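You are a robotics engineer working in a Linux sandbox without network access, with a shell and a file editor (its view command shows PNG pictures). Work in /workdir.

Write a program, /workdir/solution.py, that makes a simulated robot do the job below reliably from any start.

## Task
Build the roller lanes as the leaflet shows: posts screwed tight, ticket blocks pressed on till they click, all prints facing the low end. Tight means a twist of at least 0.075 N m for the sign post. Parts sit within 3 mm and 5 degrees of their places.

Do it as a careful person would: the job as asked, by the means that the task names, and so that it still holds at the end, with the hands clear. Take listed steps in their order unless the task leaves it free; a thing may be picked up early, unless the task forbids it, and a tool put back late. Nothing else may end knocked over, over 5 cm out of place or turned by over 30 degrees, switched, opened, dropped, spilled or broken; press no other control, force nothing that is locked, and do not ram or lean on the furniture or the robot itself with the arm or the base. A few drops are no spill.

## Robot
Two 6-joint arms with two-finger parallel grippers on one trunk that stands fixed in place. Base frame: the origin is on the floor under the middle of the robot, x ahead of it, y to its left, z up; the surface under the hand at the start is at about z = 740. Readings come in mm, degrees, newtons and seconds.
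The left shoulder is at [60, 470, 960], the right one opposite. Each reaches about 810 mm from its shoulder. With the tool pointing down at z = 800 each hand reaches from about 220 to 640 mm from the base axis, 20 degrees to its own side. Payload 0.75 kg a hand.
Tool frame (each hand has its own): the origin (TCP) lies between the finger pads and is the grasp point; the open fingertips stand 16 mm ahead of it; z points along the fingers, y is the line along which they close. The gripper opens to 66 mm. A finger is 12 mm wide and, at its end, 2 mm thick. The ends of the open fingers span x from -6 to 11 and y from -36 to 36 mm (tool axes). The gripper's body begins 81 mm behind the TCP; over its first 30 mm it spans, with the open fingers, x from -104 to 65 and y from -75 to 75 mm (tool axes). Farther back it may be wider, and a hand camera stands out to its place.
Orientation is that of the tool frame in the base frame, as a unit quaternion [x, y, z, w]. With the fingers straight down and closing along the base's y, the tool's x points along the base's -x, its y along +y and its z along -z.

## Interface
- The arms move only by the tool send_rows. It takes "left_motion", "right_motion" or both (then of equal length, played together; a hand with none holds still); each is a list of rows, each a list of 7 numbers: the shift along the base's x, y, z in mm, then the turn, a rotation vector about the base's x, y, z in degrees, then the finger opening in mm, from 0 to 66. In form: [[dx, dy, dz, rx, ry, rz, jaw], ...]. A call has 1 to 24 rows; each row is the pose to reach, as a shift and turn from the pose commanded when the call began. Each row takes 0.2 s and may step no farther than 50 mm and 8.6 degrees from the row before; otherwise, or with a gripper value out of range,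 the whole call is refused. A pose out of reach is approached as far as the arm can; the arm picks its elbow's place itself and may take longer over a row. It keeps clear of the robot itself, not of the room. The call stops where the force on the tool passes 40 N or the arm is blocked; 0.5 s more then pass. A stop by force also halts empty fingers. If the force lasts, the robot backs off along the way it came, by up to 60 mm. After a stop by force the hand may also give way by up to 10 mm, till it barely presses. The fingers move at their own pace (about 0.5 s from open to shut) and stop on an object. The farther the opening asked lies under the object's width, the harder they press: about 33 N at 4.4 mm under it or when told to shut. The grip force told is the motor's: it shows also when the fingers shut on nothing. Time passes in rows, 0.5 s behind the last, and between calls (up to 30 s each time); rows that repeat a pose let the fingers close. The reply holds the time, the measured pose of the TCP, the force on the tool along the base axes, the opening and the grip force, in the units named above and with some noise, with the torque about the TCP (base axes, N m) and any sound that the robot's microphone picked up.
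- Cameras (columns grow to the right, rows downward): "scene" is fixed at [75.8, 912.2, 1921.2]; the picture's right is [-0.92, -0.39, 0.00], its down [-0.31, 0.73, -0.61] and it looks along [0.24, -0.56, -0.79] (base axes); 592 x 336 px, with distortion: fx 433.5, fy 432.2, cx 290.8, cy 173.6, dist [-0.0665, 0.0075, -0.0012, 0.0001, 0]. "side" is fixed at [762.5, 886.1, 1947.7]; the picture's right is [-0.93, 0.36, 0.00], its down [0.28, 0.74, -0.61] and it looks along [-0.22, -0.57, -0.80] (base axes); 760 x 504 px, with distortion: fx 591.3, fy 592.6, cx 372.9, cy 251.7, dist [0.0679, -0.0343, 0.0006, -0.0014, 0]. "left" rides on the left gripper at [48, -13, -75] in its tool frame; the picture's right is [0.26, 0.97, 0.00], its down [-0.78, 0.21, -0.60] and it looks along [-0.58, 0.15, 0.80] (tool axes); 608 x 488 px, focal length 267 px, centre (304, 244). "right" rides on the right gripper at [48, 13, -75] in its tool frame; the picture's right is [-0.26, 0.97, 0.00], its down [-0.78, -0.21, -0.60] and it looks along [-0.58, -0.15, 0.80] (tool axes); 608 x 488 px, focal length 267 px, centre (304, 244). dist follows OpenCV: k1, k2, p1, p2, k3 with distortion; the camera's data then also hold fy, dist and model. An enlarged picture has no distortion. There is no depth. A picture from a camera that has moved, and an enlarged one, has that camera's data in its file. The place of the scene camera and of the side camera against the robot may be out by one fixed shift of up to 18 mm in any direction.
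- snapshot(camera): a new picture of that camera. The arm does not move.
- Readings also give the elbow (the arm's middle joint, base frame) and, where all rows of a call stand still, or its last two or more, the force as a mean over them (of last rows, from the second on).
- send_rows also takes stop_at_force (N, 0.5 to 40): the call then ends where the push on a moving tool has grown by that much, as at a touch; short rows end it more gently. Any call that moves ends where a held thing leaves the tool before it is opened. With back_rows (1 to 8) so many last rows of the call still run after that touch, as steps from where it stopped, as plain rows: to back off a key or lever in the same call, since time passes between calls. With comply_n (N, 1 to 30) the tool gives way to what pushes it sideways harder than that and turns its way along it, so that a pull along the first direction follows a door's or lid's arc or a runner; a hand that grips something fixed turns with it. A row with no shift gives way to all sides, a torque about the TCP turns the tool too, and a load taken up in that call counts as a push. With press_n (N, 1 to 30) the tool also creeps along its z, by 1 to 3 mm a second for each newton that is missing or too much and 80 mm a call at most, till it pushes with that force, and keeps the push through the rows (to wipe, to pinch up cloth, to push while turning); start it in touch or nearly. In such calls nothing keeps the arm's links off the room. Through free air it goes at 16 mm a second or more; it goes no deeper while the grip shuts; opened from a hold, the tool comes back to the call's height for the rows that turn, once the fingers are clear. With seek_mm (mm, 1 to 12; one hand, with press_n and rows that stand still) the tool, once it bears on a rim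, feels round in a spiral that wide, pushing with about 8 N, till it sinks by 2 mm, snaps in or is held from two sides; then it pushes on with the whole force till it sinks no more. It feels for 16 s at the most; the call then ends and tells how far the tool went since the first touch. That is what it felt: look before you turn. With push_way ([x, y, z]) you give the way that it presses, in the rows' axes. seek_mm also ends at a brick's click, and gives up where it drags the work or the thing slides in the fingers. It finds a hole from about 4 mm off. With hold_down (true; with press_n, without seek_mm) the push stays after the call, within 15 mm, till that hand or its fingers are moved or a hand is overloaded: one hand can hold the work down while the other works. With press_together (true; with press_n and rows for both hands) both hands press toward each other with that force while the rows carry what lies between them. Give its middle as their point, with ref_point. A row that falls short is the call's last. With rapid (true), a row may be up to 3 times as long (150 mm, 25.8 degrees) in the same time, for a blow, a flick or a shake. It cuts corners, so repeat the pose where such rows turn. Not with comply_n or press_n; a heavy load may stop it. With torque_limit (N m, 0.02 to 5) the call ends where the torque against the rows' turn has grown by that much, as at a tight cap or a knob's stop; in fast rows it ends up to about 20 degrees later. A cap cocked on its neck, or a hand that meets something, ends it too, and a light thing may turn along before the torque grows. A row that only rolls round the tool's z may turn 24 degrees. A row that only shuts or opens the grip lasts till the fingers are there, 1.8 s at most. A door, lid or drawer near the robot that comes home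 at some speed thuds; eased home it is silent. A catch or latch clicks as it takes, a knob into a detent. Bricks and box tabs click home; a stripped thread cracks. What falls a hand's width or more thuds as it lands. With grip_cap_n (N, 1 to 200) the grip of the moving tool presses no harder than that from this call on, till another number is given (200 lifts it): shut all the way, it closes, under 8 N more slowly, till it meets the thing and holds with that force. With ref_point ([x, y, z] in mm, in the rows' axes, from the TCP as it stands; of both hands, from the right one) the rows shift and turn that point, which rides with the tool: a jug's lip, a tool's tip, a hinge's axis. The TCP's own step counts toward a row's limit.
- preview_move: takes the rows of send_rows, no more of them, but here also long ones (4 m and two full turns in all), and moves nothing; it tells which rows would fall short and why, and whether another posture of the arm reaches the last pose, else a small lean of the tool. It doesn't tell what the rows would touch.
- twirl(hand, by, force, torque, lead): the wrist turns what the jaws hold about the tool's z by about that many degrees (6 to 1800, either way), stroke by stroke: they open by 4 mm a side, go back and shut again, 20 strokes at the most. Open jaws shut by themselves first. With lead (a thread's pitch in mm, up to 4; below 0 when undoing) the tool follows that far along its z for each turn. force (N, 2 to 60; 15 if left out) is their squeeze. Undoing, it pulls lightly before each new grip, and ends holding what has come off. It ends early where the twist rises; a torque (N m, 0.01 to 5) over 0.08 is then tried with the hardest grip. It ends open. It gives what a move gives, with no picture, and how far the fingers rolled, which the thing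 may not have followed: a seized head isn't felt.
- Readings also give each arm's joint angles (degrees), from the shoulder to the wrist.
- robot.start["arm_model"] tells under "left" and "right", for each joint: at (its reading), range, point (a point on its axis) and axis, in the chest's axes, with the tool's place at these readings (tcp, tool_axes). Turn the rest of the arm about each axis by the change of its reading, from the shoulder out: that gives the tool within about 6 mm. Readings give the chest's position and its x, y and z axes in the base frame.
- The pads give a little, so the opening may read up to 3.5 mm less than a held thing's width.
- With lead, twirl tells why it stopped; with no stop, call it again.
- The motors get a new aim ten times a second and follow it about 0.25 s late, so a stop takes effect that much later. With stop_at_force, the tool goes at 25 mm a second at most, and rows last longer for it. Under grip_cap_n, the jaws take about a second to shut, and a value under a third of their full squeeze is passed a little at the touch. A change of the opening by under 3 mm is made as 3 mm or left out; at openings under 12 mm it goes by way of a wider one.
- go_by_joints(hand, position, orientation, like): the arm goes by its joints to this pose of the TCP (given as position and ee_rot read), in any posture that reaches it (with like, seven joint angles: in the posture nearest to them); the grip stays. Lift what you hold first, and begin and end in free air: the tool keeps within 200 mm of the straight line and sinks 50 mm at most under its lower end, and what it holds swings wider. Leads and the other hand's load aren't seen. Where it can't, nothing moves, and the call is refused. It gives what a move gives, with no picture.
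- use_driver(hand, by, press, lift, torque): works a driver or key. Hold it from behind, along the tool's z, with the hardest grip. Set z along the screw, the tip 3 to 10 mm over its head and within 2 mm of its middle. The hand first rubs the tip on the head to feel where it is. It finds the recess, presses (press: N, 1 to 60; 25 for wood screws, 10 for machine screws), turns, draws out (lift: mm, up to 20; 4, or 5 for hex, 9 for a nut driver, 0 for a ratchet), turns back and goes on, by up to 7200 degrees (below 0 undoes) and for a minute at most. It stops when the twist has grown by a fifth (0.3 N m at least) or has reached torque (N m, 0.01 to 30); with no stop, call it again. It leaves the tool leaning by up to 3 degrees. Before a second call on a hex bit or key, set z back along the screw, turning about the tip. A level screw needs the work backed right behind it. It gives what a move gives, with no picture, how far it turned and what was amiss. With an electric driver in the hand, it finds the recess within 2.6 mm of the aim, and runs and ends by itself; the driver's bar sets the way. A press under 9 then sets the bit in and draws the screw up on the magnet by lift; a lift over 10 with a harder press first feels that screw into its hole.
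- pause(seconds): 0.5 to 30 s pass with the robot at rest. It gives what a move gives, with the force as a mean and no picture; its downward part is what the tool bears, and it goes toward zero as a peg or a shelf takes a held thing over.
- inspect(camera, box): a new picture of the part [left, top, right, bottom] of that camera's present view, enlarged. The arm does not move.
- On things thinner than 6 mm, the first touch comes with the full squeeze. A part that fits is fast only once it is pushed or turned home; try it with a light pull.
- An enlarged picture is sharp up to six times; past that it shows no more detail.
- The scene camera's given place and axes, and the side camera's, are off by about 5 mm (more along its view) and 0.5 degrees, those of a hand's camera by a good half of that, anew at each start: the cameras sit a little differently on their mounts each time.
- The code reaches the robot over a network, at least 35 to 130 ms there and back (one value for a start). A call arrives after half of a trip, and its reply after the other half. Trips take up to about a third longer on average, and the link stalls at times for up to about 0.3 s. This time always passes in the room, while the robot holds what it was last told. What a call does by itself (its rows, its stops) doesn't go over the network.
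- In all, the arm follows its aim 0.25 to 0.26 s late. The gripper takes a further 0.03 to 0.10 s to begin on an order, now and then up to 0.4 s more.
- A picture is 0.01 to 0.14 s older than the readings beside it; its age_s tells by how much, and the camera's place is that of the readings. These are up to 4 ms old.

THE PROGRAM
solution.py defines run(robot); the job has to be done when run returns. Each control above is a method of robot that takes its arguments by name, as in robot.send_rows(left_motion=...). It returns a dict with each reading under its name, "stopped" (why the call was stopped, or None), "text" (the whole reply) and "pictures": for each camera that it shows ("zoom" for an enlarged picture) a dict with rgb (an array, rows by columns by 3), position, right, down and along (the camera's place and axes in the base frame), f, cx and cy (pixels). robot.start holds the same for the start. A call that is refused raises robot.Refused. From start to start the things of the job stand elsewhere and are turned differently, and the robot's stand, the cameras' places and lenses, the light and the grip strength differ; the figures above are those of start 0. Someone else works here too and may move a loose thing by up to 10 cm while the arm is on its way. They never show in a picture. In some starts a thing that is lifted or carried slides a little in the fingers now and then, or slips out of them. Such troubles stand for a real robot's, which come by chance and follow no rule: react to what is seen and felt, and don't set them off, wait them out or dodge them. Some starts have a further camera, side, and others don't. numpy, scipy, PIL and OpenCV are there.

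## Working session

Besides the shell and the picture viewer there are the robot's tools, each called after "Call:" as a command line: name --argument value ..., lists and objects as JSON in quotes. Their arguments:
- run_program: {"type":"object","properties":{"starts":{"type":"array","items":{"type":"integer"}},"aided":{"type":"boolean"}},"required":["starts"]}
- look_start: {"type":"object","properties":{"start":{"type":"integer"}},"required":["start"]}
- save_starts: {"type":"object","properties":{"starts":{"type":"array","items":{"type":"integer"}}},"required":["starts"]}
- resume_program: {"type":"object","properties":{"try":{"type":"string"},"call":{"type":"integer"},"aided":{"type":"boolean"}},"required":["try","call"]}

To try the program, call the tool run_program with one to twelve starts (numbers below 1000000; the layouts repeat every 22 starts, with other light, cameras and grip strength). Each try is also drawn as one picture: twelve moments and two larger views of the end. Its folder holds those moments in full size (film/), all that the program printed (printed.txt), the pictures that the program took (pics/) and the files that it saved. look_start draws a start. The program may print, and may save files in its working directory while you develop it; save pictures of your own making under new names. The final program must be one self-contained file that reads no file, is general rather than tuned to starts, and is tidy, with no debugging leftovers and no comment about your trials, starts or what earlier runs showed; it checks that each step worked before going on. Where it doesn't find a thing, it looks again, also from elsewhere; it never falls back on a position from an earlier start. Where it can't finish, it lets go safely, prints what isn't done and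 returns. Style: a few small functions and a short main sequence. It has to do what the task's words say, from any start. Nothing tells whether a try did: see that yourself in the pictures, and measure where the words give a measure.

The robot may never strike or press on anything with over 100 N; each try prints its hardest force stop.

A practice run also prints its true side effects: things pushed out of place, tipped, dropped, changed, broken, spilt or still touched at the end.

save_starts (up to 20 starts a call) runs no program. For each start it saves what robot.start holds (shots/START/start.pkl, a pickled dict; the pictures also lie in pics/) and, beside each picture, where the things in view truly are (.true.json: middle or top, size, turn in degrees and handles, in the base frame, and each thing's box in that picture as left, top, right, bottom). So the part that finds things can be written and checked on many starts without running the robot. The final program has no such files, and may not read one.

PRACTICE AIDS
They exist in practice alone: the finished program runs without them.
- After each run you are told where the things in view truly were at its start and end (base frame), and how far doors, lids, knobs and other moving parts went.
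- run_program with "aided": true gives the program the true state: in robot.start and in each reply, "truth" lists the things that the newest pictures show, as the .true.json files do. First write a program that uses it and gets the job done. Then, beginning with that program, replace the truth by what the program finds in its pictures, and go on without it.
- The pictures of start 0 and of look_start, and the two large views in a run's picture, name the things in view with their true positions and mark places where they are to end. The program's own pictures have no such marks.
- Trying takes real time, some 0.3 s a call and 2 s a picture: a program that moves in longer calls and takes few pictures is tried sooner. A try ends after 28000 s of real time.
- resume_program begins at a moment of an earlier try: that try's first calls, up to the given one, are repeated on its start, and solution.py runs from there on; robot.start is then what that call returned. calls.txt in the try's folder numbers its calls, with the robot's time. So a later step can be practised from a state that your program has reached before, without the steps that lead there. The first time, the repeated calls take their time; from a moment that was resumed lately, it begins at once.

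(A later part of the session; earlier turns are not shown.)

View /workdir/tmp/m.jpg

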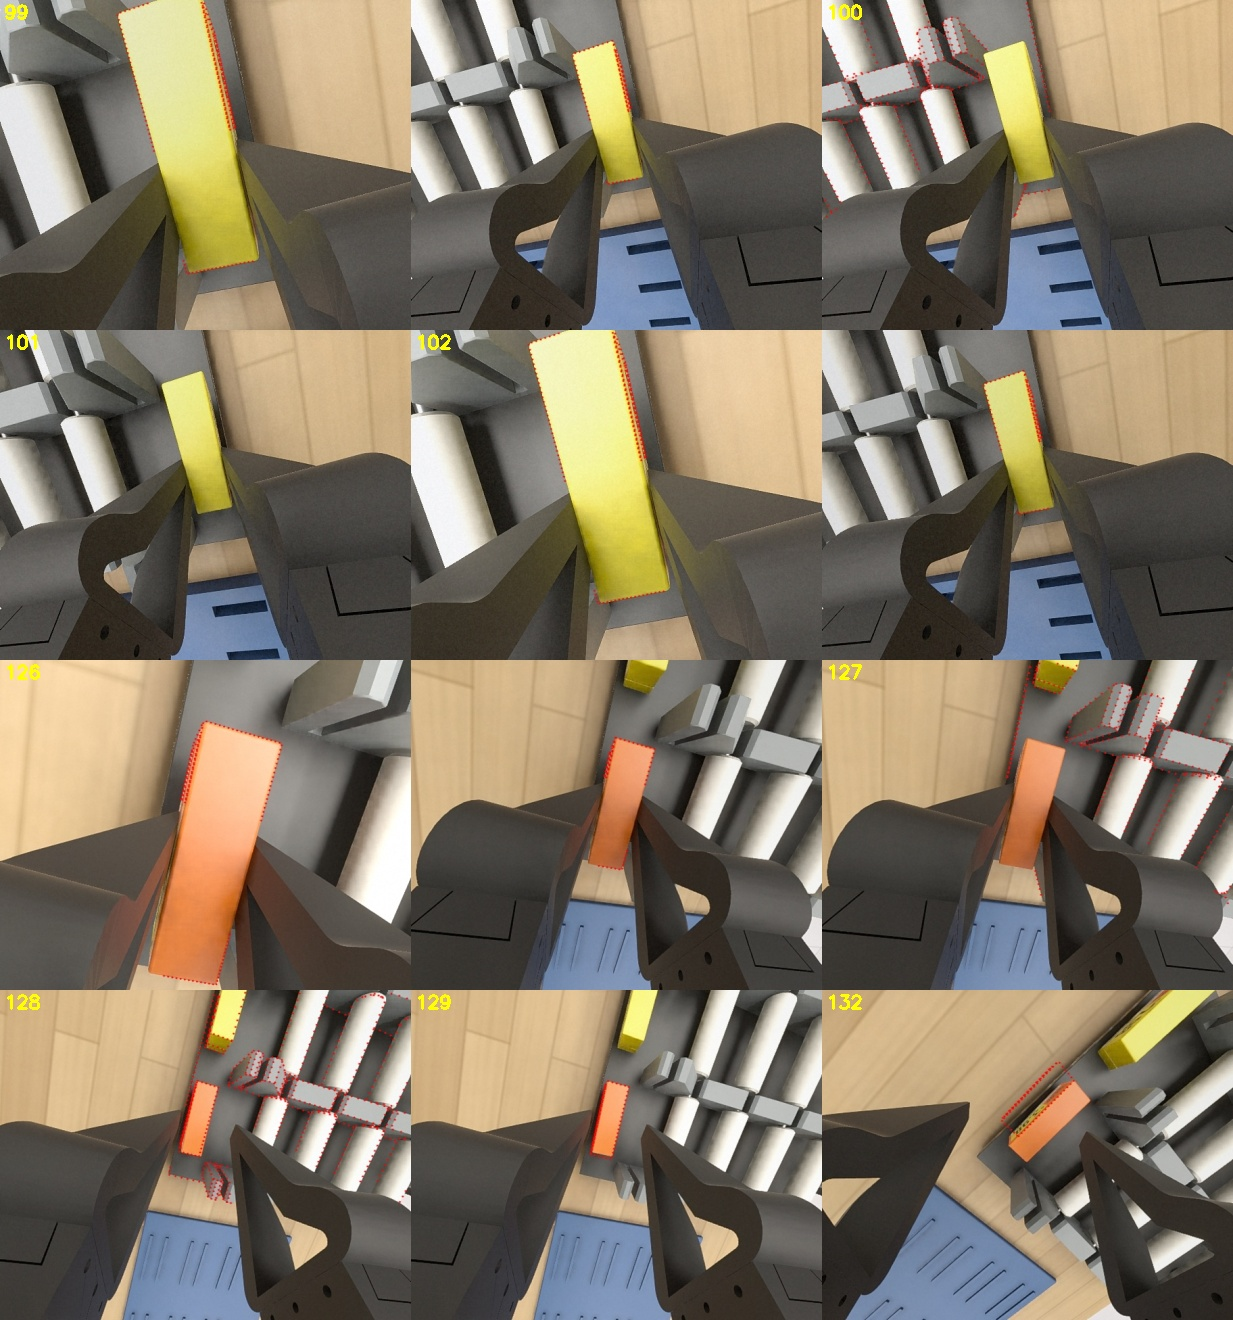

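```bash
cd /workdir; cat src/j_bench.py
```

```text
# ---------------------------------------------------------------- knowing the table

SEATS = {"holder": {"rail": [flat(x, 0, 0) for x in (0, 50, 100)], "post": [flat(x, 40, 0) for x in (160, 215)],
                    "stop": [flat(185, y, -12) for y in (-35, -85)]},
         "deck": {"post": [flat(x, STUD_LINE, 0) for x in LANES], "rail": [flat(x, 0, 0) for x in RAIL_LINES],
                  "roller": [flat(x, *axle) for axle in AXLES for x in LANES],
                  "yellow block": [flat(LANES[0], PIN_LINE, 0)], "orange block": [flat(LANES[1], PIN_LINE, 0)],
                  "stop": [flat(x, STOP_LINE, 6) for x in LANES], "header": [flat(0, STUD_LINE, 100)]}}
COUNTS = {"deck": 1, "mat": 1, "holder": 1, "yellow block": 1, "orange block": 1, "header": 1, "roller": 8,
          "rail": 3, "post": 2, "stop": 2}
SURVEY = [(270, 430, 0), (420, 430, 0), (500, 420, 22), (480, 150, 22), (410, 160, 0), (270, 150, 0)]
HEADINGS = (0, 0, 20, -20, 10)


class Bench:
    """The two arms and all that is known of the table."""

    def __init__(self, robot):
        self.robot, self.arms = robot, [Arm(robot, "left"), Arm(robot, "right")]
        self.things, self.lost, self.ground, self.table, self.troubles = [], {}, TABLE, None, 0

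    def other(self, arm):
        return self.arms[arm is self.arms[0]]

    def nearer(self, thing):
        return min(self.arms, key=lambda arm: length(arm.shoulder - thing.middle))

    def all(self, name):
        return [thing for thing in self.things if thing.kind.name == name]

    def one(self, name):
        for thing in self.all(name):
            return thing
        raise Trouble("the %s is not to be seen" % name)

    def seats(self, fixture):
        """A fixture's seats in the leaflet's order, the far ones of a step first: kind, seat and what is in it."""
        for name, seats in SEATS[fixture.kind.name].items():
            parts = [thing for thing in self.all(name) if thing.fixture is fixture]
            for seat in sorted(seats, key=lambda seat: -(fixture.place @ seat)[0, 3]):
                there = (part for part in parts if abs(part.local - seat)[:3, 3].max() < 1)
                yield KINDS[name], seat, next(there, None)

    def forget(self, thing):
        self.things.remove(thing)
        self.lost[thing.kind.name] = thing.middle

    def held(self, arm):
        return next((thing for thing in self.things if thing.fixture is arm), None)

    def lying(self, *without):
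        return [thing for thing in self.things if thing not in without and thing.fixture not in (*self.arms, *without)]

    def loose(self):
        return [thing for thing in self.things if thing.kind.entry and not thing.fixture]

    def relief(self, *without):
        return Relief(self.lying(*without), self.ground)

    def hiders(self, near, *without):
        return [(thing.shape, thing.place) for thing in self.lying(*without) if length(thing.middle - near) < 200]

    def whole(self, fixture, *without):
        """A fixture's shape with all that sits in it."""
        return sum((thing.shape.at(thing.local) for thing in self.things
                    if thing.fixture is fixture and thing not in without), fixture.shape)

    def bulk(self, arm):
        """Points on a hand and on what it holds, in the tool frame."""
        loads = [carry(thing.local, thing.shape.cloud[::2]) for thing in self.things if thing.fixture is arm]
        return np.vstack([fingers(round(arm.width)).cloud[::3], PALM_POINTS, *loads])

    def go(self, arm, goal):
        other = self.other(arm)
        aloft = [(thing.shape, thing.place) for thing in self.things if thing.fixture is other]
        aloft.append((hand(round(other.width)), other.tool))
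        travel(arm, goal, Relief(self.lying(), self.ground, aloft), self.bulk(arm))

    def park(self, arm):
        if length(arm.miss(arm.home)) > 30:
            self.go(arm, arm.home)


def snap(arm, part=None):
    reply = arm.robot.inspect(camera=arm.side, box=list(part)) if part else arm.robot.snapshot(camera=arm.side)
    return View(arm, reply["pictures"]["zoom" if part else arm.side])


def level(where, z):
    return flat(*where[:2, 3], z, yaw_of(where))


def viewpoint(arm, target, heading, lean, toward, distance):
    """A tool pose whose camera sees a target over the finger tips."""
    tool = pointing((0, 0, 0), heading, lean, toward)
    return shifted(tool, target - tool[:3, :3] @ (arm.lens[:3, 3] + distance * unit([-0.32, 0.08 * arm.sign, 1])))


def tour(bench, poses):
    """Pictures from some poses for each arm, while the other one keeps away."""
    views = []
    for arm in bench.arms:
        bench.park(bench.other(arm))
        for tool in poses(arm):
            bench.go(arm, tool)
            views.append(snap(arm).behind(bench.held(arm)))
    return views


def overview(bench):
    """Pictures of the whole table, from other headings when a trouble persists."""
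    heading = HEADINGS[bench.troubles]
    return tour(bench, lambda arm: [raised(arm, pointing((x, arm.sign * y, 1090), heading, lean), 0)
                                    for x, y, lean in SURVEY])


def table_in(views):
    """The cells that show wood, and those of the whole table top."""
    wood = mosaic(views, ["wood"], TABLE) > 0.5
    return wood, filled(np.argwhere(patches(wood, 14, 16000))[:, ::-1])


def round_about(arm, deck):
    """Ten unlike poses from which an arm's camera sees the deck."""
    draws = np.random.default_rng(2).uniform((-50, -50, -200, 0, -110, 230), (50, 50, 70, 35, 20, 400), (1500, 6))
    tools = (viewpoint(arm, deck[:3, 3] + (x, y, 0), arm.sign * heading, lean, arm.sign * toward, distance)
             for x, y, heading, lean, toward, distance in draws)
    tools = (tool for tool in tools if tool[2, 3] > 930 and tool[0, 3] < 600 and arm.spare(tool) > 8)
    return sorted(itertools.islice(tools, 10), key=lambda tool: arm.joints(tool)[5])


def learn_arms(bench, views):
    """Calibrates both arms on the deck, which some first views show."""
    outline = carry(KINDS["deck"].rests[0], DECK.cloud)
    deck = level(best_cover(mosaic(views, KINDS["deck"].colours, DECK_TOP) * table_in(views)[1], outline)[1], DECK_TOP)
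    views, free = tour(bench, lambda arm: round_about(arm, deck)), (20, 20, 20, 5, 5, 5)
    for steps in (flat_lattice(48, 29, 8, 5), flat_lattice(12, 9, 2, 3)):
        fits = [best_fit([view], DECK, deck, [steps], free, reaches=(16, 10, 6, 4, 3, 2, 2)) for view in views]
        turned = [Fit([view], DECK, fit.place @ flat(0, 0, 0, 180), free, (4, 3, 2)) for view, fit in zip(views, fits)]
        say("  flip", sum(fit.count for fit in fits), sum(fit.count for fit in turned), np.array([fit.share for fit in fits]))
        if sum(fit.count for fit in turned) > sum(fit.count for fit in fits):
            fits, deck = turned, deck @ flat(0, 0, 0, 180)
        sights = [sight_of(view, fit) for view, fit in zip(views, fits) if fit.share > 0.6]
        if min(sum(view.arm is arm for view, _, _ in sights) for arm in bench.arms) < 3:
            raise Trouble("the deck is not to be seen")
        deck = calibrate(bench.arms, sights, deck)


def take_stock(bench, views):
    """Finds the fixtures, the loose parts and, as rising ground, whatever else stands on the table.

    It gives the finds that are in doubt.
    """
    wood, bench.table = table_in(views)
    free, ground, doubtful = bench.table, heights([]), []
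    bench.things = [thing for thing in bench.things if thing.fixture or thing.kind.name in ("deck", "holder")]
    for name, count in COUNTS.items():
        kind, known = KINDS[name], bench.all(name)
        if name == "yellow block":
            strange = patches(free * ~wood * (grown(ground, 10) == TABLE), 60, 20000)
            bench.ground = TABLE + 2 * CELL * cv2.distanceTransform(strange, cv2.DIST_L2, 3)
            free = bench.table * (1 - grown(strange, 6))
        if name in ("deck", "holder"):
            find_fixture(bench, views, kind, free * (ground == TABLE))
        elif count > len(known):
            taken = heights([thing for thing in bench.lying() if thing.kind.name != "mat"]) > TABLE
            hiders = [(thing.shape, thing.place) for thing in bench.lying()]
            for score, place in locate(views, kind, kind.shape, count - len(known), free * ~taken, ground, hiders):
                (doubtful if score < SURE and kind.entry else bench.things).append(Thing(kind, place))
        if name in ("deck", "mat", "holder"):
            ground = heights(bench.all(name), ground)
    return doubtful


def find_fixture(bench, views, kind, free):
    if not bench.all(kind.name):
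        bench.things.append(Thing(kind, np.eye(4)))
        if kind.name == "holder":
            bench.things += [Thing(part, seat, bench.things[-1]) for part, seat, _ in bench.seats(bench.things[-1])]
    fixture = bench.one(kind.name)
    places = locate(views, kind, bench.whole(fixture), 1, free, heights([]), ())
    if not places:
        raise Trouble("the %s is not to be seen" % kind.name)
    fixture.local = level(places[0][1], DECK_TOP if kind.name == "deck" else HOLDER_TOP)


def find_stray(bench, views, kind, doubtful, near):
    """Looks for a missing part among doubtful finds, in the empty seats and on top of the things near by."""
    things, free = bench.lying(), bench.table * (grown(bench.ground, 30) == TABLE) * near
    hiders = [(thing.shape, thing.place) for thing in things]
    homes = [Thing(kind, seat, fixture) for fixture in map(bench.one, SEATS)
             for part, seat, there in bench.seats(fixture) if part is kind and not there]
    homes += [thing for thing in doubtful if thing.kind is kind and thing not in things]
    found = [make_out(views, kind, [thing.place], hiders) for thing in homes]
    for _ in range(2):
        if guesses := hunt(views, kind, things, free):
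            found.append(make_out(views, kind, guesses, hiders))
            things.append(Thing(kind, found[-1][1]))
    score, place = max(found, key=lambda find: find[0], default=(0, np.eye(4)))
    say("  stray", kind.name, "%.2f" % score, carry(place, kind.middle), np.array([score for score, _ in found]))
    show(sorted(views, key=lambda view: len(view.samples(kind.shape, place, hiders)[0]))[-2:], [(kind.shape, place)], hiders)
    if score > LIKELY - 0.04 * max(bench.troubles - 1, 0):
        seated = (home for home in homes if kind.sits(place, home.place))
        bench.things.append(next(seated, Thing(kind, place, stray=True)))


def find_missing(bench, views, doubtful):
    """Looks for missing parts from all sides: first round where they were last seen, then everywhere."""
    for name, count in COUNTS.items():
        if KINDS[name].entry and count > len(bench.all(name)):
            lost = bench.lost.get(name) if bench.troubles < 3 else None
            spot = flat(*(bench.one("deck").middle if lost is None else lost)[:2], DECK_TOP)
            more = tour(bench, lambda arm: [raised(arm, tool, 70) for tool in round_about(arm, spot)[::2]])
            near = lost is None or length((GRID - lost)[..., :2]) < 220
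            for _ in range(count - len(bench.all(name))):
                find_stray(bench, views + more, KINDS[name], doubtful, near)


def wider_view(bench, view, shape, place):
    """A picture from a pose near by that shows more of a shape; the hand comes back after it."""
    arm, here, trial = view.arm, view.tool, copy(view)

    def worth(tool):
        trial.read = arm.joints(tool) - arm.offsets
        shown = min(len(trial.samples(shape, place)[0]), 450)
        return shown - length((tool - here)[:3, 3]) / 2 - 4 * length(turn_of(tool @ inverse(here)))

    tools = [shifted(here, step[:3] + 80 * UP) @ pose(by=step[3] * Y)
             for step in lattice((80, 80, 25, 20), (3, 3, 2, 3))]
    relief, bulk = bench.relief(), bench.bulk(arm)
    tools = [tool for tool in tools if arm.spare(tool) > 3 and relief.room(carry(tool, bulk)) > 25]
    bench.go(arm, max(tools, key=worth, default=here))
    view = snap(arm).behind(bench.held(arm))
    bench.go(arm, here)
    return view


def sight_fixture(bench, view, fixture):
    """A fixture's pose as a hand's camera shows it, which cancels the arm's own error there."""
    shape, views = bench.whole(fixture), [view.behind(bench.held(view.arm))]
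    if len(views[0].samples(shape, fixture.place)[0]) < 220:
        views.insert(0, wider_view(bench, views[0], shape, fixture.place))
    lattices = flat_lattice(9, 9, 2, 3), flat_lattice(21, 17, 7, 9)
    fit = best_fit(views, shape, fixture.place, lattices, (2, 2, 2, 0.6, 0.6, 0.8))
    say("  fixture", fixture.kind.name, len(views), "%.2f" % fit.share, fit.count, step_of(inverse(fixture.place) @ fit.place))
    show(views, [(shape, fit.place)])
    if fit.share < 0.4:
        raise Trouble("the %s is not where it was" % fixture.kind.name)
    if len(views) > 1:
        fit = Fit(views[1:], shape, fit.place, (1, 1, 1, 0.05, 0.05, 0.05))
    fixture.local = level(fit.place, fixture.local[2, 3])
    return fit.place


def sight_part(views, thing, hiders, spread=(4, 4, 2.5, 1.5, 1.5, 4)):
    """The pose of a loose part, or of one in the other hand."""
    guess = flat(*thing.middle, yaw_of(thing.place))
    shape = thing.shape.at(inverse(guess) @ thing.place)
    fit = best_fit(views, shape, guess, [flat_lattice(10, 11, 8, 5)], spread, hiders, (8, 5, 3, 2, 2))
    say("  part", thing.kind.name, "%.2f" % fit.share, fit.count, step_of(inverse(guess) @ fit.place))
    show(views, [(shape, fit.place)], hiders)
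    if fit.share < 0.5:
        raise Trouble("the %s is not where it was" % thing.kind.name)
    return fit.place @ inverse(guess) @ thing.place


def side_view(bench, thing):
    """A picture of a held part from the other hand, and the pose of the hand that showed it; both hands come back."""
    arm, other, here = thing.fixture, bench.other(thing.fixture), thing.fixture.tool
    bench.park(other)
    other.grip(66)
    bench.go(arm, pointing((370, 30 * arm.sign, 1000), 0))
    bench.go(other, viewpoint(other, thing.middle, 80 * arm.sign, 50, 80 * arm.sign, 260))
    view, there = snap(other), arm.tool
    bench.park(other)
    bench.go(arm, here)
    return view, there


def fit_held(views, shape, tool, hiders=()):
    """The fingers centre a part, but it can slide along the pads and swing."""
    spread = 3, 0.6, 3, 0.8, 4, 0.8
    fit = best_fit(views, shape, tool, [lattice((10, 0, 8, 0, 14, 0), (17, 1, 9, 1, 23, 1))], spread, hiders)
    return challenge(views, shape, fit, lattice((18, 0, 16, 0, 42, 0), (25, 1, 23, 1, 43, 1)), spread, hiders)


def sight_held(bench, views, thing):
    """Finds where a part really sits in the fingers; in doubt the other hand has a look as well."""
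    if views[0].width < 1.2:
        raise Trouble("the %s has slipped out" % thing.kind.name)
    thing.local = stepped(np.eye(4), step_of(thing.local @ thing.grip) * [1, 0, 1, 0, 1, 0]) @ inverse(thing.grip)
    shape, tool = thing.shape.at(thing.local), views[0].tool
    fit = side = fit_held(views, shape, tool)
    say("  held", thing.kind.name, "%.2f" % fit.share, fit.count, step_of(inverse(tool) @ fit.place))
    show(views, [(shape, fit.place)])
    if fit.share < DOUBTFUL:
        view, there = side_view(bench, thing)
        side = fit_held([view], shape, there, [(hand(round(views[0].width)), there)])
        say("  side", thing.kind.name, "%.2f" % side.share, side.count, step_of(inverse(there) @ side.place))
        show([view], [(shape, side.place)], [(hand(round(views[0].width)), there)])
        if side.share > 0.6:
            steps = lattice((4, 0, 4, 0, 0, 0), (9, 1, 9, 1, 1, 1))
            fit = best_fit(views, shape, tool @ inverse(there) @ side.place, [steps], (2, 0.6, 2, 0.8, 1, 0.8))
            say("  both", thing.kind.name, "%.2f" % fit.share, fit.count, step_of(inverse(tool) @ fit.place))
    if max(fit.share, side.share - 0.2) < 0.4:
        raise Trouble("the %s can't be made out in the hand" % thing.kind.name)
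    thing.local = inverse(tool) @ fit.place @ thing.local


def examine(bench, thing):
    """Reads from close by which way round a printed part lies."""
    kind, relief, looks = thing.kind, bench.relief(), []
    pairs, scores = list(zip(kind.marks[::2], kind.marks[1::2])), 0
    for arm, heading, lean, toward in itertools.product(bench.arms, range(0, 360, 30), (0, 20, 40), range(0, 360, 45)):
        tool = viewpoint(arm, thing.middle, heading, lean, toward, 230)
        square = min(max(facing(tool @ arm.lens, thing.place, mark) for mark in pair) for pair in pairs)
        if square > 0.35 and arm.spare(tool) > 6 and relief.admits(tool, 66, 25):
            looks.append((min(square, 0.65) - strain(arm, tool) / 20, arm, tool))
    for _, arm, tool in sorted(looks, key=lambda look: -look[0])[:40:min(len(looks) // 4 + 1, 10)]:
        bench.park(bench.other(arm))
        arm.grip(66)
        bench.go(arm, tool)
        pixel = carry(inverse(arm.lens) @ inverse(arm.tool), thing.middle)[:2] * 267 / 220 + (304, 244)
        half = 30 + 1.2 * length(kind.shape.cloud - kind.middle).max()
        view = snap(arm, np.clip([pixel - half, pixel + half], 0, (608, 488)).astype(int).ravel().tolist())
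        place = sight_part([view], thing, bench.hiders(thing.middle, thing))
        pivot = np.mean([mark[0] for mark in kind.marks[:2]], 0)
        twins = [place @ about(pivot, by) for by in (0 * Z, 180 * Z, 180 * X, 180 * Y)[:2 * len(pairs)]]
        scores += np.array([marks_agree(view, kind, twin) for twin in twins])
        say("  marks", np.array(scores))
        if max(scores) > max(len(pairs) - 0.5, sorted(scores)[-2] + 1):
            thing.local, thing.examined = twins[np.argmax(scores)], True
            return
    raise Trouble("the print of the %s can't be made out" % kind.name)
```

```bash
cd /workdir; cat src/l_fasten.py src/m_main.py
```

```text
# ---------------------------------------------------------------- fastening

def hover(bench, arm, tool, by):
    """Goes over a pose near the deck and gives how the deck is shifted as seen from there."""
    deck = bench.one("deck")
    before = deck.place
    bench.park(bench.other(arm))
    arm.grip(66)
    bench.go(arm, raised(arm, backed(tool, 15), by))
    return sight_fixture(bench, snap(arm), deck) @ inverse(before)


def press_home(bench, block):
    """Presses a ticket block on with the finger tips."""
    relief = bench.relief()
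    for arm, tool, tip in pokes(bench.arms, carry(block.place, 32 * Z)):
        if relief.admits(shifted(tool, 3 * UP), 0):
            break
    else:
        raise Trouble("no hand can press on the %s" % block.kind.name)
    tool, arm.snapped = hover(bench, arm, tool, 40) @ tool, False
    arm.grip(0)
    perched = lower(arm, tool, tip, 7) > 4
    press_till_click(arm, tool, tip, 30)
    arm.relax()
    withdraw(arm)
    block.fast = arm.snapped
    if perched and not block.fast:
        take_off(bench, block, shifted(block.place, 4 * UP))
    if not block.fast:
        bench.forget(block)


def strokes(arm, post, relief):
    """The runs of tool poses in which an arm can turn a post clockwise, with their costs."""
    for tilt in range(-50, 51, 10):
        tools = post.place @ spins(-Z, 8) @ pose((0, 0, 72), (180, 0, 0)) @ pose(by=tilt * Y) @ pose((-2.5, 0, -6))
        rolls, costs = arm.joints(tools)[:, 5], strain(arm, tools)
        smooth = abs(rolls - np.roll(rolls, 1)) < 30
        good = smooth & [cost < 3 and relief.admits(tool, 30) for cost, tool in zip(costs, tools)]
        for first in range(len(tools)):
            run = (first + np.arange(np.cumprod(np.roll(good, -first))[:22].sum())) % len(tools)
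            if len(run) > 4:
                yield costs[run].mean() + 20 / len(run), arm, tools[run]


def screw(bench, post):
    """Turns a post down its stud, stroke by stroke, till the twist says that it is tight."""
    relief = bench.relief(post)
    options = [stroke for arm in bench.arms for stroke in strokes(arm, post, relief)]
    if not options:
        raise Trouble("no hand can turn the post")
    _, arm, stroke = min(options, key=lambda option: option[0])
    say("stroke", arm.side, len(stroke), angle(stroke[0, :3, 2], -UP))
    count, twists, lead = len(stroke), [], np.zeros(6)
    stroke = hover(bench, arm, stroke[count // 2], 55) @ stroke
    path, strokes_per_turn = arm.joints(stroke), 45 / (count - 1)
    arm.grip(34)
    arm.line(stroke[count // 2], pace=10)
    arm.follow(path[count // 2:])
    back, forth = np.reshape(arm.aims([*path[::-1], *path] * 2)[2 * count:], (2, count, 6))
    push = [arm.effort(q, -2 * UP, (0, 0, 0)) for q in path]
    for _ in range(round(9 * strokes_per_turn)):
        arm.send(back + lead)
        lead += 0.6 * (path[0] - arm.offsets - arm.read)
        start = arm.miss(stroke[0]) #dev
        if length(arm.miss(stroke[0]) * [1, 1, 0.4]) > 2:
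            say("  empty", start)
            arm.send(forth + lead)
            continue
        arm.grip(0)
        arm.send(forth + lead + push)
        if not 11 < arm.width < 17 or length(arm.miss(stroke[-1])) > 9:
            raise Trouble("the fingers are not true on the post")
        twists.append(arm.reply[arm.side + "_torque"][2])
        state(arm, "  stroke %d %s %s" % (8 * len(twists) * (count - 1), start, arm.miss(stroke[-1])))
        arm.grip(34)
        turns = len(twists) / strokes_per_turn
        if turns > 7 or turns > 3.6 and np.median(twists[-3:]) > np.median(twists[:round(2 * strokes_per_turn)]) + 0.07:
            post.fast = True
            break
    withdraw(arm)
    check_seat(bench, arm, post)


FASTENINGS = {"post": screw, "yellow block": press_home, "orange block": press_home}


# ---------------------------------------------------------------- moving the deck

DECK_GYRATION = 110


def working_poses(bench):
    """For each open seat the tool poses, in the deck's frame, that can fill it when its turn comes, and their costs."""
    deck = bench.one("deck")
    built = [deck]
    for kind, seat, there in bench.seats(deck):
        if not there:
            relief = Relief(built, TABLE)
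            ks = [k for k, tool in enumerate(deck.place @ seat @ kind.grips)
                  if tool[2, 2] < -0.4 and relief.admits(tool, kind.opening(k, 7)) and kind.fits(k)]
            yield seat @ kind.grips[ks], kind.costs[ks], kind.entry + 15
        built.append(Thing(kind, seat, deck))


def sweep(start, end):
    return filled(cells(np.vstack([carry(where, DECK.solids[0]) for where in (start, end)])))


def best_spot(bench):
    """The pose near its own in which the deck's hardest seat is easiest to fill and far parts have room."""
    deck = bench.one("deck")
    here, poses = deck.place, list(working_poses(bench))
    standing = heights(bench.all("mat") + bench.all("holder"), bench.ground) > TABLE
    blocked = grown(np.uint8(standing | (bench.table == 0)), 5) * (1 - sweep(here, here))
    far = [thing for thing in bench.loose() if length((thing.middle - bench.nearer(thing).shoulder)[:2]) > 660]

    def hardest(where):
        gaps = [DECK.distance(carry(inverse(where) @ thing.place, thing.shape.cloud)).min() for thing in far]
        seats = [min((strain(arm, shifted(where, 6 * X) @ tools, lift) + costs).min() for arm in bench.arms)
                 for tools, costs, lift in poses]
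        return max([*seats, 6 - min(gaps, default=60) / 10])

    best, askance = (hardest(here) - 2, here), (yaw_of(here) + 45) % 90 - 45
    for step in sorted(itertools.product(range(-130, -20, 6), range(-96, 97, 12), (0, -askance)), key=length):
        there, toll = shifted(here @ flat(0, 0, 0, step[2]), (*step[:2], 0)), length(step) / 80
        if toll + 1 < best[0] and not (blocked * sweep(here, there)).any():
            best = min(best, (hardest(there) + toll, there), key=lambda spot: spot[0])
    say("spot", hardest(here), best[0], step_of(here), step_of(best[1]))
    return best[1]


def take_hold(bench, peg, part, by):
    """Pinches a peg of the deck or the part on it, if possible with the jaws closing along the pull; gives the arm."""
    deck = bench.one("deck")
    relief = Relief([thing for thing in bench.lying() if thing is not (part or deck)], bench.ground)
    if part:
        ks = [k for k in np.flatnonzero(part.kind.costs == 0) if part.kind.fits(k)]
        tools, width = part.place @ part.kind.grips[ks], part.kind.widths[0]
    else:
        foot, width = carry(deck.place, peg), 8
        tools = np.array([tiptoe(foot + turn(toward * UP) @ (-2, 0, 2), toward + flip, lean, toward)[0]
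                          for toward in range(0, 360, 15) for flip in (0, 180) for lean in (15, 25, 35, 45)])
    costs = [strain(arm, tools, 40) + strain(arm, pose(by) @ tools) + 2 * abs(tools[:, 1, 1]) for arm in bench.arms]
    for side, n in cheapest(np.array(costs), 2 * DEAR):
        if all(relief.admits(tool, width + 16) for tool in (tools[n], backed(tools[n], 50))):
            arm = bench.arms[side]
            close_on(arm, hover(bench, arm, backed(tools[n], 35), 20) @ tools[n], width + 16, width, "deck")
            return arm
    raise Trouble("no hand can take hold of the deck")


def dragged(deck, peg, by):
    """Where the deck comes to lie when a peg is drawn along the table: it trails like a cart."""
    for _ in range(4):
        lever = deck[:3, :3] @ peg
        swing = np.degrees(np.cross(lever, by / 4) / (DECK_GYRATION ** 2 + lever @ lever))
        deck = shifted(about(carry(deck, peg), swing) @ deck, by / 4)
    return deck


def astray(deck, goal):
    return length(carry(deck - goal, DECK.solids[0])).mean()


def pull_deck(bench, goal):
    """Draws the deck a hand's width toward a pose, by the near peg that suits this best."""
    deck, pull = bench.one("deck"), np.zeros(3)
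    stage = between(deck.place, goal, 1 / np.ceil(astray(deck.place, goal) / 45))
    pegs = [(seat[:3, 3], part) for kind, seat, part in bench.seats(deck)
            if kind.name in FASTENINGS and (not part or part.fast)]
    pegs = sorted(pegs, key=lambda peg: carry(deck.place, peg[0])[0])[:2]
    (peg, part), by = min(itertools.product(pegs, lattice((48, 48, 0), (25, 25, 1))),
                          key=lambda way: astray(dragged(deck.place, way[0][0], way[1]), stage))
    if length(by) < 8:
        return
    arm = take_hold(bench, peg, part, by)
    start = arm.tool
    for share in (0.25, 0.5, 0.75, 1, 1, 1, 1, 1):
        tool = shifted(start, share * by)
        if length(arm.miss(tool)[:2]) > 3:
            arm.line(tool, 5, pull)
            pull += 0.4 * arm.miss(tool) * [1, 1, 0]
            state(arm, "  pull %s %s" % (arm.miss(tool), pull))
    arm.relax()
    deck.local = dragged(deck.place, peg, -arm.miss(start) * [1, 1, 0])
    arm.grip(arm.width + 17)
    arm.line(backed(arm.tool, 50), pace=10)
    arm.grip(66)
    arm.line(raised(arm, arm.tool, 70))
    sight_fixture(bench, snap(arm), deck)
    say("  pulled", peg, by, step_of(deck.place), astray(deck.place, goal))


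def hemmed_in(bench, thing):
    """Whether a loose part would be hard to take once the unit stands."""
    deck = bench.one("deck")
    unit_parts = [Thing(kind, seat, deck) for kind, seat, _ in bench.seats(deck) if kind.name != "header"]
    relief = Relief(unit_parts + [other for other in bench.things if not other.kind.entry], bench.ground)
    takes = [Takes(arm, thing, relief, True) for arm in bench.arms]
    return not any(take.grip(n, k) for take in takes for n, k in cheapest(take.costs, 2.5))


def make_room(bench, needed):
    """Clears away stray parts that aren't needed next, and brings the deck and the loose parts within easy reach."""
    for thing in bench.loose():
        if thing.stray and thing.kind is not needed:
            move_aside(bench, thing)
    if any(thing.stray for thing in bench.things):
        return
    deck, goal = bench.one("deck"), best_spot(bench)
    way = grown(sweep(deck.place, goal) * (1 - grown(sweep(deck.place, deck.place), 4)), 24)
    for thing in bench.loose():
        if (way * (heights([thing]) > TABLE)).any():
            move_aside(bench, thing, avoid=way)
    for _ in range(5):
        if astray(deck.place, goal) > 14:
            pull_deck(bench, goal)
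    for thing in sorted(bench.loose(), key=lambda thing: thing.middle[0]):
        if hemmed_in(bench, thing):
            move_aside(bench, thing)


# ---------------------------------------------------------------- the job

ATTEMPTS = 16


def stand_back(bench):
    """Frees both hands from whatever they were doing; only a part from the holder that is needed next stays held."""
    for arm in sorted(bench.arms, key=lambda arm: bool(bench.held(arm))):
        with suppress(Trouble):
            arm.mishaps.append(arm.tool)
            arm.relax()
            if bench.held(arm) and arm.width < 1.2:
                bench.forget(bench.held(arm))
            if bench.held(arm):
                arm.line(raised(arm, arm.tool, 40), pace=6)
            elif length(arm.miss(arm.home)) > 30:
                arm.grip(min(arm.width + 12, 66) if arm.jaw == 0 else arm.jaw)
                withdraw(arm)
    for arm in bench.arms:
        thing = bench.held(arm)
        needed = thing and thing.kind.name in SEATS["holder"] and thing.kind is undone(bench)[0][0]
        if thing and not (needed and bench.troubles < 2):
            get_rid_of(bench, thing)
        bench.park(arm)
        arm.grip(0 if bench.held(arm) else 66)


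def look_over(bench):
    """Finds out anew where everything is; the first time the arms are calibrated as well."""
    if bench.things:
        stand_back(bench)
    else:
        for arm in bench.arms:
            snap(arm)
            arm.swing(arm.home)
    views = overview(bench)
    for arm in bench.arms:
        balance(arm, views)
    if not bench.things:
        learn_arms(bench, views)
    find_missing(bench, views, take_stock(bench, views))
    checkpoint(bench, "stock")


def undone(bench):
    """The steps of the leaflet that are still open: the kind of part, its seat and the part if it is in there."""
    return [(kind, seat, part) for kind, seat, part in bench.seats(bench.one("deck"))
            if not part or (kind.name in FASTENINGS and not part.fast)]


def build(bench):
    if undone(bench) and not any(map(bench.held, bench.arms)):
        make_room(bench, undone(bench)[0][0])
        checkpoint(bench, "deck")
    while steps := undone(bench):
        kind, seat, part = steps[0]
        if part:
            FASTENINGS[kind.name](bench, part)
        else:
            install(bench, kind, seat)
        if part and not part.fast:
            raise Trouble("the %s isn't fast" % kind.name)
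        bench.troubles = 0
        checkpoint(bench, kind.name)
    for arm in bench.arms:
        bench.park(arm)


def give_up(bench):
    """Lays down what is held, takes the hands away and tells what is left to do."""
    with suppress(Exception):
        stand_back(bench)
    steps = undone(bench) if bench.all("deck") else []
    words = [("fasten " if part else "set ") + kind.name for kind, _, part in steps]
    print("Not done:", ", ".join(words) or ("taking the hands away" if bench.all("deck") else "the whole job"))


def run(robot):
    bench = Bench(robot)
    for _ in range(ATTEMPTS):
        try:
            look_over(bench)
            return build(bench)
        except Exception as trouble:
            print("Trouble:", trouble)
            bench.troubles += 1
        if bench.troubles == len(HEADINGS):
            break
    give_up(bench)
```

```bash
cd /workdir; cat src/d_arm.py src/c_parts.py
```

```text
# ---------------------------------------------------------------- arms

ELBOW, FOREARM, HAND = np.array([59.55, 0.0, 300.0]), 300.0, 199.7
FRICTION = np.array([0.18, 1.1, 0.45, 0.15, 0.22, 0.2])
SOFTNESS = np.array([0.38, 0.38, 0.15, 0.9, 0.3, 0.9])
JOINT_PACE = np.array([8, 2.5, 4, 15, 15, 15])
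LOWEST, HIGHEST = np.array([-60, -60, 14, -115, 14, -172]), np.array([140, 71.5, 170, 115, 123, 172])
REACH = 603.0
KNUCKLES = np.array([(-100, 0, -100, 1), (60, 0, -90, 1), (0, 70, -95, 1), (0, -70, -95, 1), (0, 0, -200, 1)])
TRUNK, TRUNK_GAP = np.array([-14, 116, 715]), 247


def spin(axis, degrees):
    c, s = np.cos(np.radians(degrees)), np.sin(np.radians(degrees))
    return np.array([[c, 0, s], [0, 1, 0], [-s, 0, c]] if axis == "y" else [[c, -s, 0], [s, c, 0], [0, 0, 1]])


class Arm:
    """One arm: its kinematics, its calibration and moves that allow for sag and friction."""

    def __init__(self, robot, side):
        self.robot, self.side = robot, side
        self.sign = 1 if side == "left" else -1
        self.shoulder = np.array([60.0, 470.0 * self.sign, 960.0])
        self.home = pointing((330, 470 * self.sign, 1060), 0)
        self.offsets, self.mount_error, self.mounts, self.mishaps = np.zeros(6), np.zeros(6), [], []
        self.band, self.slack = FRICTION.copy(), np.array([0, -0.6, 0, 0, 0, 0.0])
        self.take(robot.start)
        self.aim = self.read + self.sag(self.read) + self.band * self.slack
        self.jaw, self.wood, self.snapped = 66.0, None, False

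    def chain(self, q):
        """The tool's pose, the joints' axes and points on them."""
        base = spin("z", -self.sign * q[0])
        elbow = self.shoulder + base @ spin("y", q[1]) @ ELBOW
        fore = base @ spin("y", q[1] + q[2])
        wrist = elbow + FOREARM * fore[:, 2]
        hand = fore @ spin("z", -self.sign * q[3]) @ spin("y", q[4])
        tool = pose(wrist + HAND * hand[:, 2], hand @ spin("z", -self.sign * q[5]))
        axes = [-self.sign * UP, base[:, 1], base[:, 1], -self.sign * fore[:, 2], hand[:, 1], -self.sign * hand[:, 2]]
        return tool, np.array(axes), np.array([self.shoulder, self.shoulder, elbow, wrist, wrist, wrist])

    def forward(self, q):
        return self.chain(q)[0]

    def jacobian(self, q):
        tool, axes, points = self.chain(q)
        return np.vstack([np.radians(np.cross(axes, tool[:3, 3] - points).T), axes.T])

    def stretch(self, tool):
        return length(tool[..., :3, 3] - HAND * tool[..., :3, 2] - self.shoulder)

    def joints(self, tool):
        x, y, z = (tool[..., :3, 3] - HAND * tool[..., :3, 2] - self.shoulder).T
        upper, kink = length(ELBOW), np.arctan2(ELBOW[0], ELBOW[2])
        bend = np.arccos(np.clip((x * x + y * y + z * z - upper ** 2 - FOREARM ** 2) / (2 * upper * FOREARM), -1, 1))
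        lift = np.arctan2(np.hypot(x, y), z) - np.arctan2(FOREARM * np.sin(bend), upper + FOREARM * np.cos(bend))
        bearing = np.arctan2(y, x)
        rest = Rotation.from_euler("YZ", -np.stack([lift + bend, bearing], -1)).as_matrix() @ tool[..., :3, :3]
        twist, roll = np.arctan2(rest[..., 1, 2], rest[..., 0, 2]), np.arctan2(rest[..., 2, 1], -rest[..., 2, 0])
        tilt, way = np.arccos(np.clip(rest[..., 2, 2], -1, 1)), -self.sign
        return np.degrees(np.stack([way * bearing, lift - kink, bend + kink, way * twist, tilt, way * roll], -1))

    def spare(self, tool):
        """How far a pose lies inside the arm's range and off the trunk, in mm or in degrees of a joint."""
        q, stretch = self.joints(tool) - self.offsets, self.stretch(tool)
        gap = length((abs(KNUCKLES @ np.swapaxes(tool, -1, -2))[..., :3] - TRUNK).clip(0)).min(-1) - TRUNK_GAP
        return np.min([np.minimum(q - LOWEST, HIGHEST - q).min(-1), REACH - stretch, stretch - 200, gap], 0)

    def sag(self, q):
        _, _, points = self.chain(q)
        elbow, wrist = length(points[2:4, :2] - self.shoulder[:2])
        return np.array([0, -0.0028 * wrist - 0.0002 * elbow, -0.001 * (wrist - elbow), 0, 0, 0])

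    def take(self, reply):
        self.reply, self.width = reply, reply[self.side + "_width"]
        self.force = np.array(reply[self.side + "_force"])
        q = np.delete(reply[self.side + "_joint angles"], 2)
        told = pose(reply[self.side + "_position"], Rotation.from_quat(reply[self.side + "_ee_rot"]).as_matrix())
        model, weight = self.forward(q), np.repeat([10.0, 14.0], 3)
        miss = np.r_[told[:3, 3] - model[:3, 3], turn_of(told @ inverse(model))]
        jac = self.jacobian(q) * weight[:, None]
        self.read = q + np.linalg.solve(jac.T @ jac + np.eye(6) / 0.04 ** 2, jac.T @ (miss * weight))

    @property
    def tool(self):
        return self.forward(self.read + self.offsets)

    place = tool

    @property
    def lens(self):
        """The camera's pose in the tool frame."""
        told = np.mean(self.mounts[:12], axis=0)
        return stepped(pose(told[:3], told[3:]), self.mount_error)

    def rows(self, aims):
        """Takes as many joint aims off a list as one call can play, and gives their rows."""
        start = last = self.forward(self.aim)
        rows = []
        while aims and len(rows) < 22:
            self.aim = aims.pop(0)
            goal = self.forward(self.aim)
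            parts = int(max(length(goal[:3, 3] - last[:3, 3]) / 48, length(turn_of(goal @ inverse(last))) / 8.3)) + 1
            for row in (between(last, goal, (k + 1) / parts) for k in range(parts)):
                rows.append(np.r_[row[:3, 3] - start[:3, 3], turn_of(row @ inverse(start)), self.jaw].tolist())
            last = goal
        return rows

    def heed(self, reply):
        self.take(reply)
        self.snapped |= "snap" in reply["text"]
        if reply["stopped"]:
            self.slack = np.zeros(6)
            self.aim = self.read + self.sag(self.read)
            raise Trouble("the %s arm was stopped: %s" % (self.side, reply["stopped"]))

    def send(self, aims):
        aims = list(aims)
        while aims:
            self.heed(self.robot.send_rows(**{self.side + "_motion": self.rows(aims)}))

    def effort(self, q, force, point):
        """How far the joints' aims must lead for the hand to push with a force at a point of the tool."""
        tool, axes, points = self.chain(q)
        return SOFTNESS * (np.cross(axes, carry(tool, point) - points) @ force) / 1000

    def aims(self, path, push=None, point=(0, 0, 0)):
        """The aims that lead the arm along true joint angles, pushing with a force if one is given."""
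        last, aims = self.read, []
        for q in path:
            q = q - self.offsets
            self.slack = np.clip(self.slack + (q - last) / 0.06, -1, 1)
            aims.append(q + self.sag(q) + self.band * self.slack + (0 if push is None else self.effort(q, push, point)))
            last = q
        return aims

    def follow(self, path, push=None, point=(0, 0, 0)):
        """Follows true joint angles; in free air the end reading corrects the account of the aim."""
        before = self.read
        self.send(self.aims(path, push, point))
        if push is None:
            loose = np.clip((self.aim - self.read - self.sag(self.read)) / self.band, -1, 1)
            self.slack = np.where((abs(self.read - before) > 0.12) & (abs(self.slack) > 0.99), self.slack, loose)
            self.aim = self.read + self.sag(self.read) + self.band * self.slack

    def line(self, goal, pace=25.0, push=None, point=(0, 0, 0)):
        start = self.tool
        rows = max(length(goal[:3, 3] - start[:3, 3]) / pace, length(turn_of(goal @ inverse(start))) / 6,
                   *abs(self.joints(goal) - self.joints(start)) / JOINT_PACE)
        self.follow([self.joints(between(start, goal, s)) for s in eased(rows)], push, point)

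    def swing(self, *goals, pace=35.0):
        """Goes through some poses, straight in its joints."""
        start, path = self.read + self.offsets, []
        for end in map(self.joints, goals):
            marks = [self.forward(q) for q in np.linspace(start, end, 6)]
            rows = sum(max(length(b[:3, 3] - a[:3, 3]) / pace, length(turn_of(b @ inverse(a))) / 7.5)
                       for a, b in zip(marks, marks[1:]))
            path += [start + s * (end - start) for s in eased(max(rows, *abs(end - start) / JOINT_PACE))]
            start = end
        self.follow(path)

    def miss(self, goal, point=(0, 0, 0)):
        return carry(goal, point) - carry(self.tool, point)

    def approach(self, goal, point=(0, 0, 0), within=0.5, tries=8, way=-UP):
        """Comes to a pose one way with all joints' play taken up, anew till a point of the tool is in line."""
        q = self.joints(goal)
        run = q - self.joints(shifted(goal, -9 * way))
        ways = np.where(run < 0, -1, 1)
        run = ways * np.maximum(abs(run), [0.5, 0.5, 0.8, 1, 1, 1])
        aim = q - self.offsets + self.sag(q)
        for n in range(tries):
            self.send([aim - share * run + self.band * ways * (1 if share < 1 else -1)
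                       for share in (1, 1, 0.7, 0.4, 0.15, 0)])
            self.slack = 1.0 * ways
            miss = self.miss(goal, point)
            if length(np.cross(miss, way)) < within * (1 + n / 10) and abs(miss @ way) < 1.5:
                break
            aim = aim + (q - self.offsets - self.read) / (n + 1.5)

    def advance(self, start, goal, pace):
        """Goes on from one pose to the next with the lead that the aim has now."""
        path = np.array([between(start, goal, s) for s in eased(length((goal - start)[:3, 3]) / pace)])
        self.send(self.aim + self.joints(path) - self.joints(start))

    def press(self, force, point=(0, 0, 0)):
        """Pushes with about this force from where the hand stands."""
        lead = self.effort(self.read, force, point)
        aim = self.read + self.sag(self.read) + lead + self.band * np.clip(lead / 0.2, -1, 1)
        self.send(np.linspace(self.aim, aim, 5)[1:])

    def relax(self):
        self.slack = np.zeros(6)
        self.send(np.linspace(self.aim, self.read + self.sag(self.read), 3)[1:])

    def grip(self, jaw):
        if jaw != self.jaw:
            self.jaw = float(np.clip(jaw, 0, 66))
            self.send([self.aim] * (1 if jaw else 2))


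def eased(rows):
    """Shares of a move, with a soft start and end."""
    if rows <= 0.3:
        return [1.0]
    count = int(np.ceil(rows)) + 2
    speed = np.minimum(np.minimum(np.arange(1, count + 1) / 2, np.arange(count, 0, -1) / 3), 1)
    return np.cumsum(speed) / speed.sum()




# ---------------------------------------------------------------- the gripper and the parts

@lru_cache(maxsize=64)
def fingers(opening):
    tip = np.vstack([corners((-4, 10), (-1, 2.5), [17]), corners((-16, 21), (3, 22), [-40])])
    root = np.vstack([corners((-17, 26), (3, 25), (-42, -55)), corners((-17, 22), (4, 27), (-38, -72))])
    return Shape([(part + [0, opening / 2, 0]) * [1, side, 1] for part in (tip, root) for side in (-1, 1)])


def rail_top():
    points = [(-105, 53), (-102.5, 55.5), (-99, 55.5), (-96.5, 53), (-96.5, 5), (-91.5, 5), (-91.5, 53),
              (-89, 55.5), (-83, 55.5)]
    for y, z in AXLES:
        points += [(y - 6, z + 13.5), (y - 3.5, z + 11), (y - 3.5, z - 3), (y + 3.5, z - 3), (y + 3.5, z + 11),
                   (y + 6, z + 13.5)]
    return points + [(102.5, 46.5), (105, 44)]


DECK_TOP, HOLDER_TOP, TRAY_TOP = TABLE + 21.0, TABLE + 16.0, TABLE + 6.0
LANES, RAIL_LINES, STUD_LINE, PIN_LINE, STOP_LINE = (-48, 48), (-96, 0, 96), 126, -127, -94
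AXLES = [(-60 + 48 * k, 18 + 5 * k) for k in range(4)]

STUD, PIN = round_part((4, 0), (4, 10.5), (3, 11.5)), round_part((4, 0), (4, 10), (2.5, 14))
DECK = sum([rectangle((x - 5.5, x + 5.5), ys, 0) for x in RAIL_LINES for ys in ((37.5, 82.5), (-79.5, -50.5))]
           + [peg.at(flat(x, y, 0)) for peg, y in ((STUD, STUD_LINE), (PIN, PIN_LINE)) for x in LANES],
           box((-112, 112), (-140, 140), (-18, 0)))
HOLDER = box((-20, 240), (-110, 110), (-16, 0))
RIBS = Shape([corners((-92, 92), (-95, 95), (0, 8.9))])
TRAY = box((-100, 100), (-125, 125), (0, 6)) + RIBS
RAIL = comb(8, rail_top(), 0)
POST = round_part((7.5, 0), (7.5, 100)) + round_part((4, 100), (4, 115.5), (2.5, 119))
STOP = box((-46, 46), (-2, 2), (0, 60)) + box((-39, 39), (-4.4, 4.4), (38.2, 45.8))
ROLLER = (round_part((9.5, -38.5), (11, -37), (11, 37), (9.5, 38.5))
          + round_part((3, 38.5), (3, 46)) + round_part((3, -46), (3, -38.5))).at(pose(by=(0, 90, 0)))
LABEL = (loop([(-27.4, -9, 1.8), (27.4, -9, 1.8), (27.4, -9, 30), (-27.4, -9, 30)])
         + lines([((-27.4, -9, 10.4), (-7.2, -9, 10.4)), ((-7.2, -9, 8.4), (27.4, -9, 8.4))]))
SEAM = corners((-30, 30), (-9, 9), [10])[[0, 1, 3, 2]]
BLOCK = box((-30, 30), (-9, 9), (0, 32)) + LABEL + lines(zip(SEAM, SEAM[1:])) + loop(ring(4.3, 0))
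HEADER = sum([loop(ring(4.3, z) + [x, 0, 0]) for x in LANES for z in (0, 14)],
             box((-95, 95), (-14, -10), (0, 50)) + box((-95, 95), (-10, 10), (0, 14)))
```

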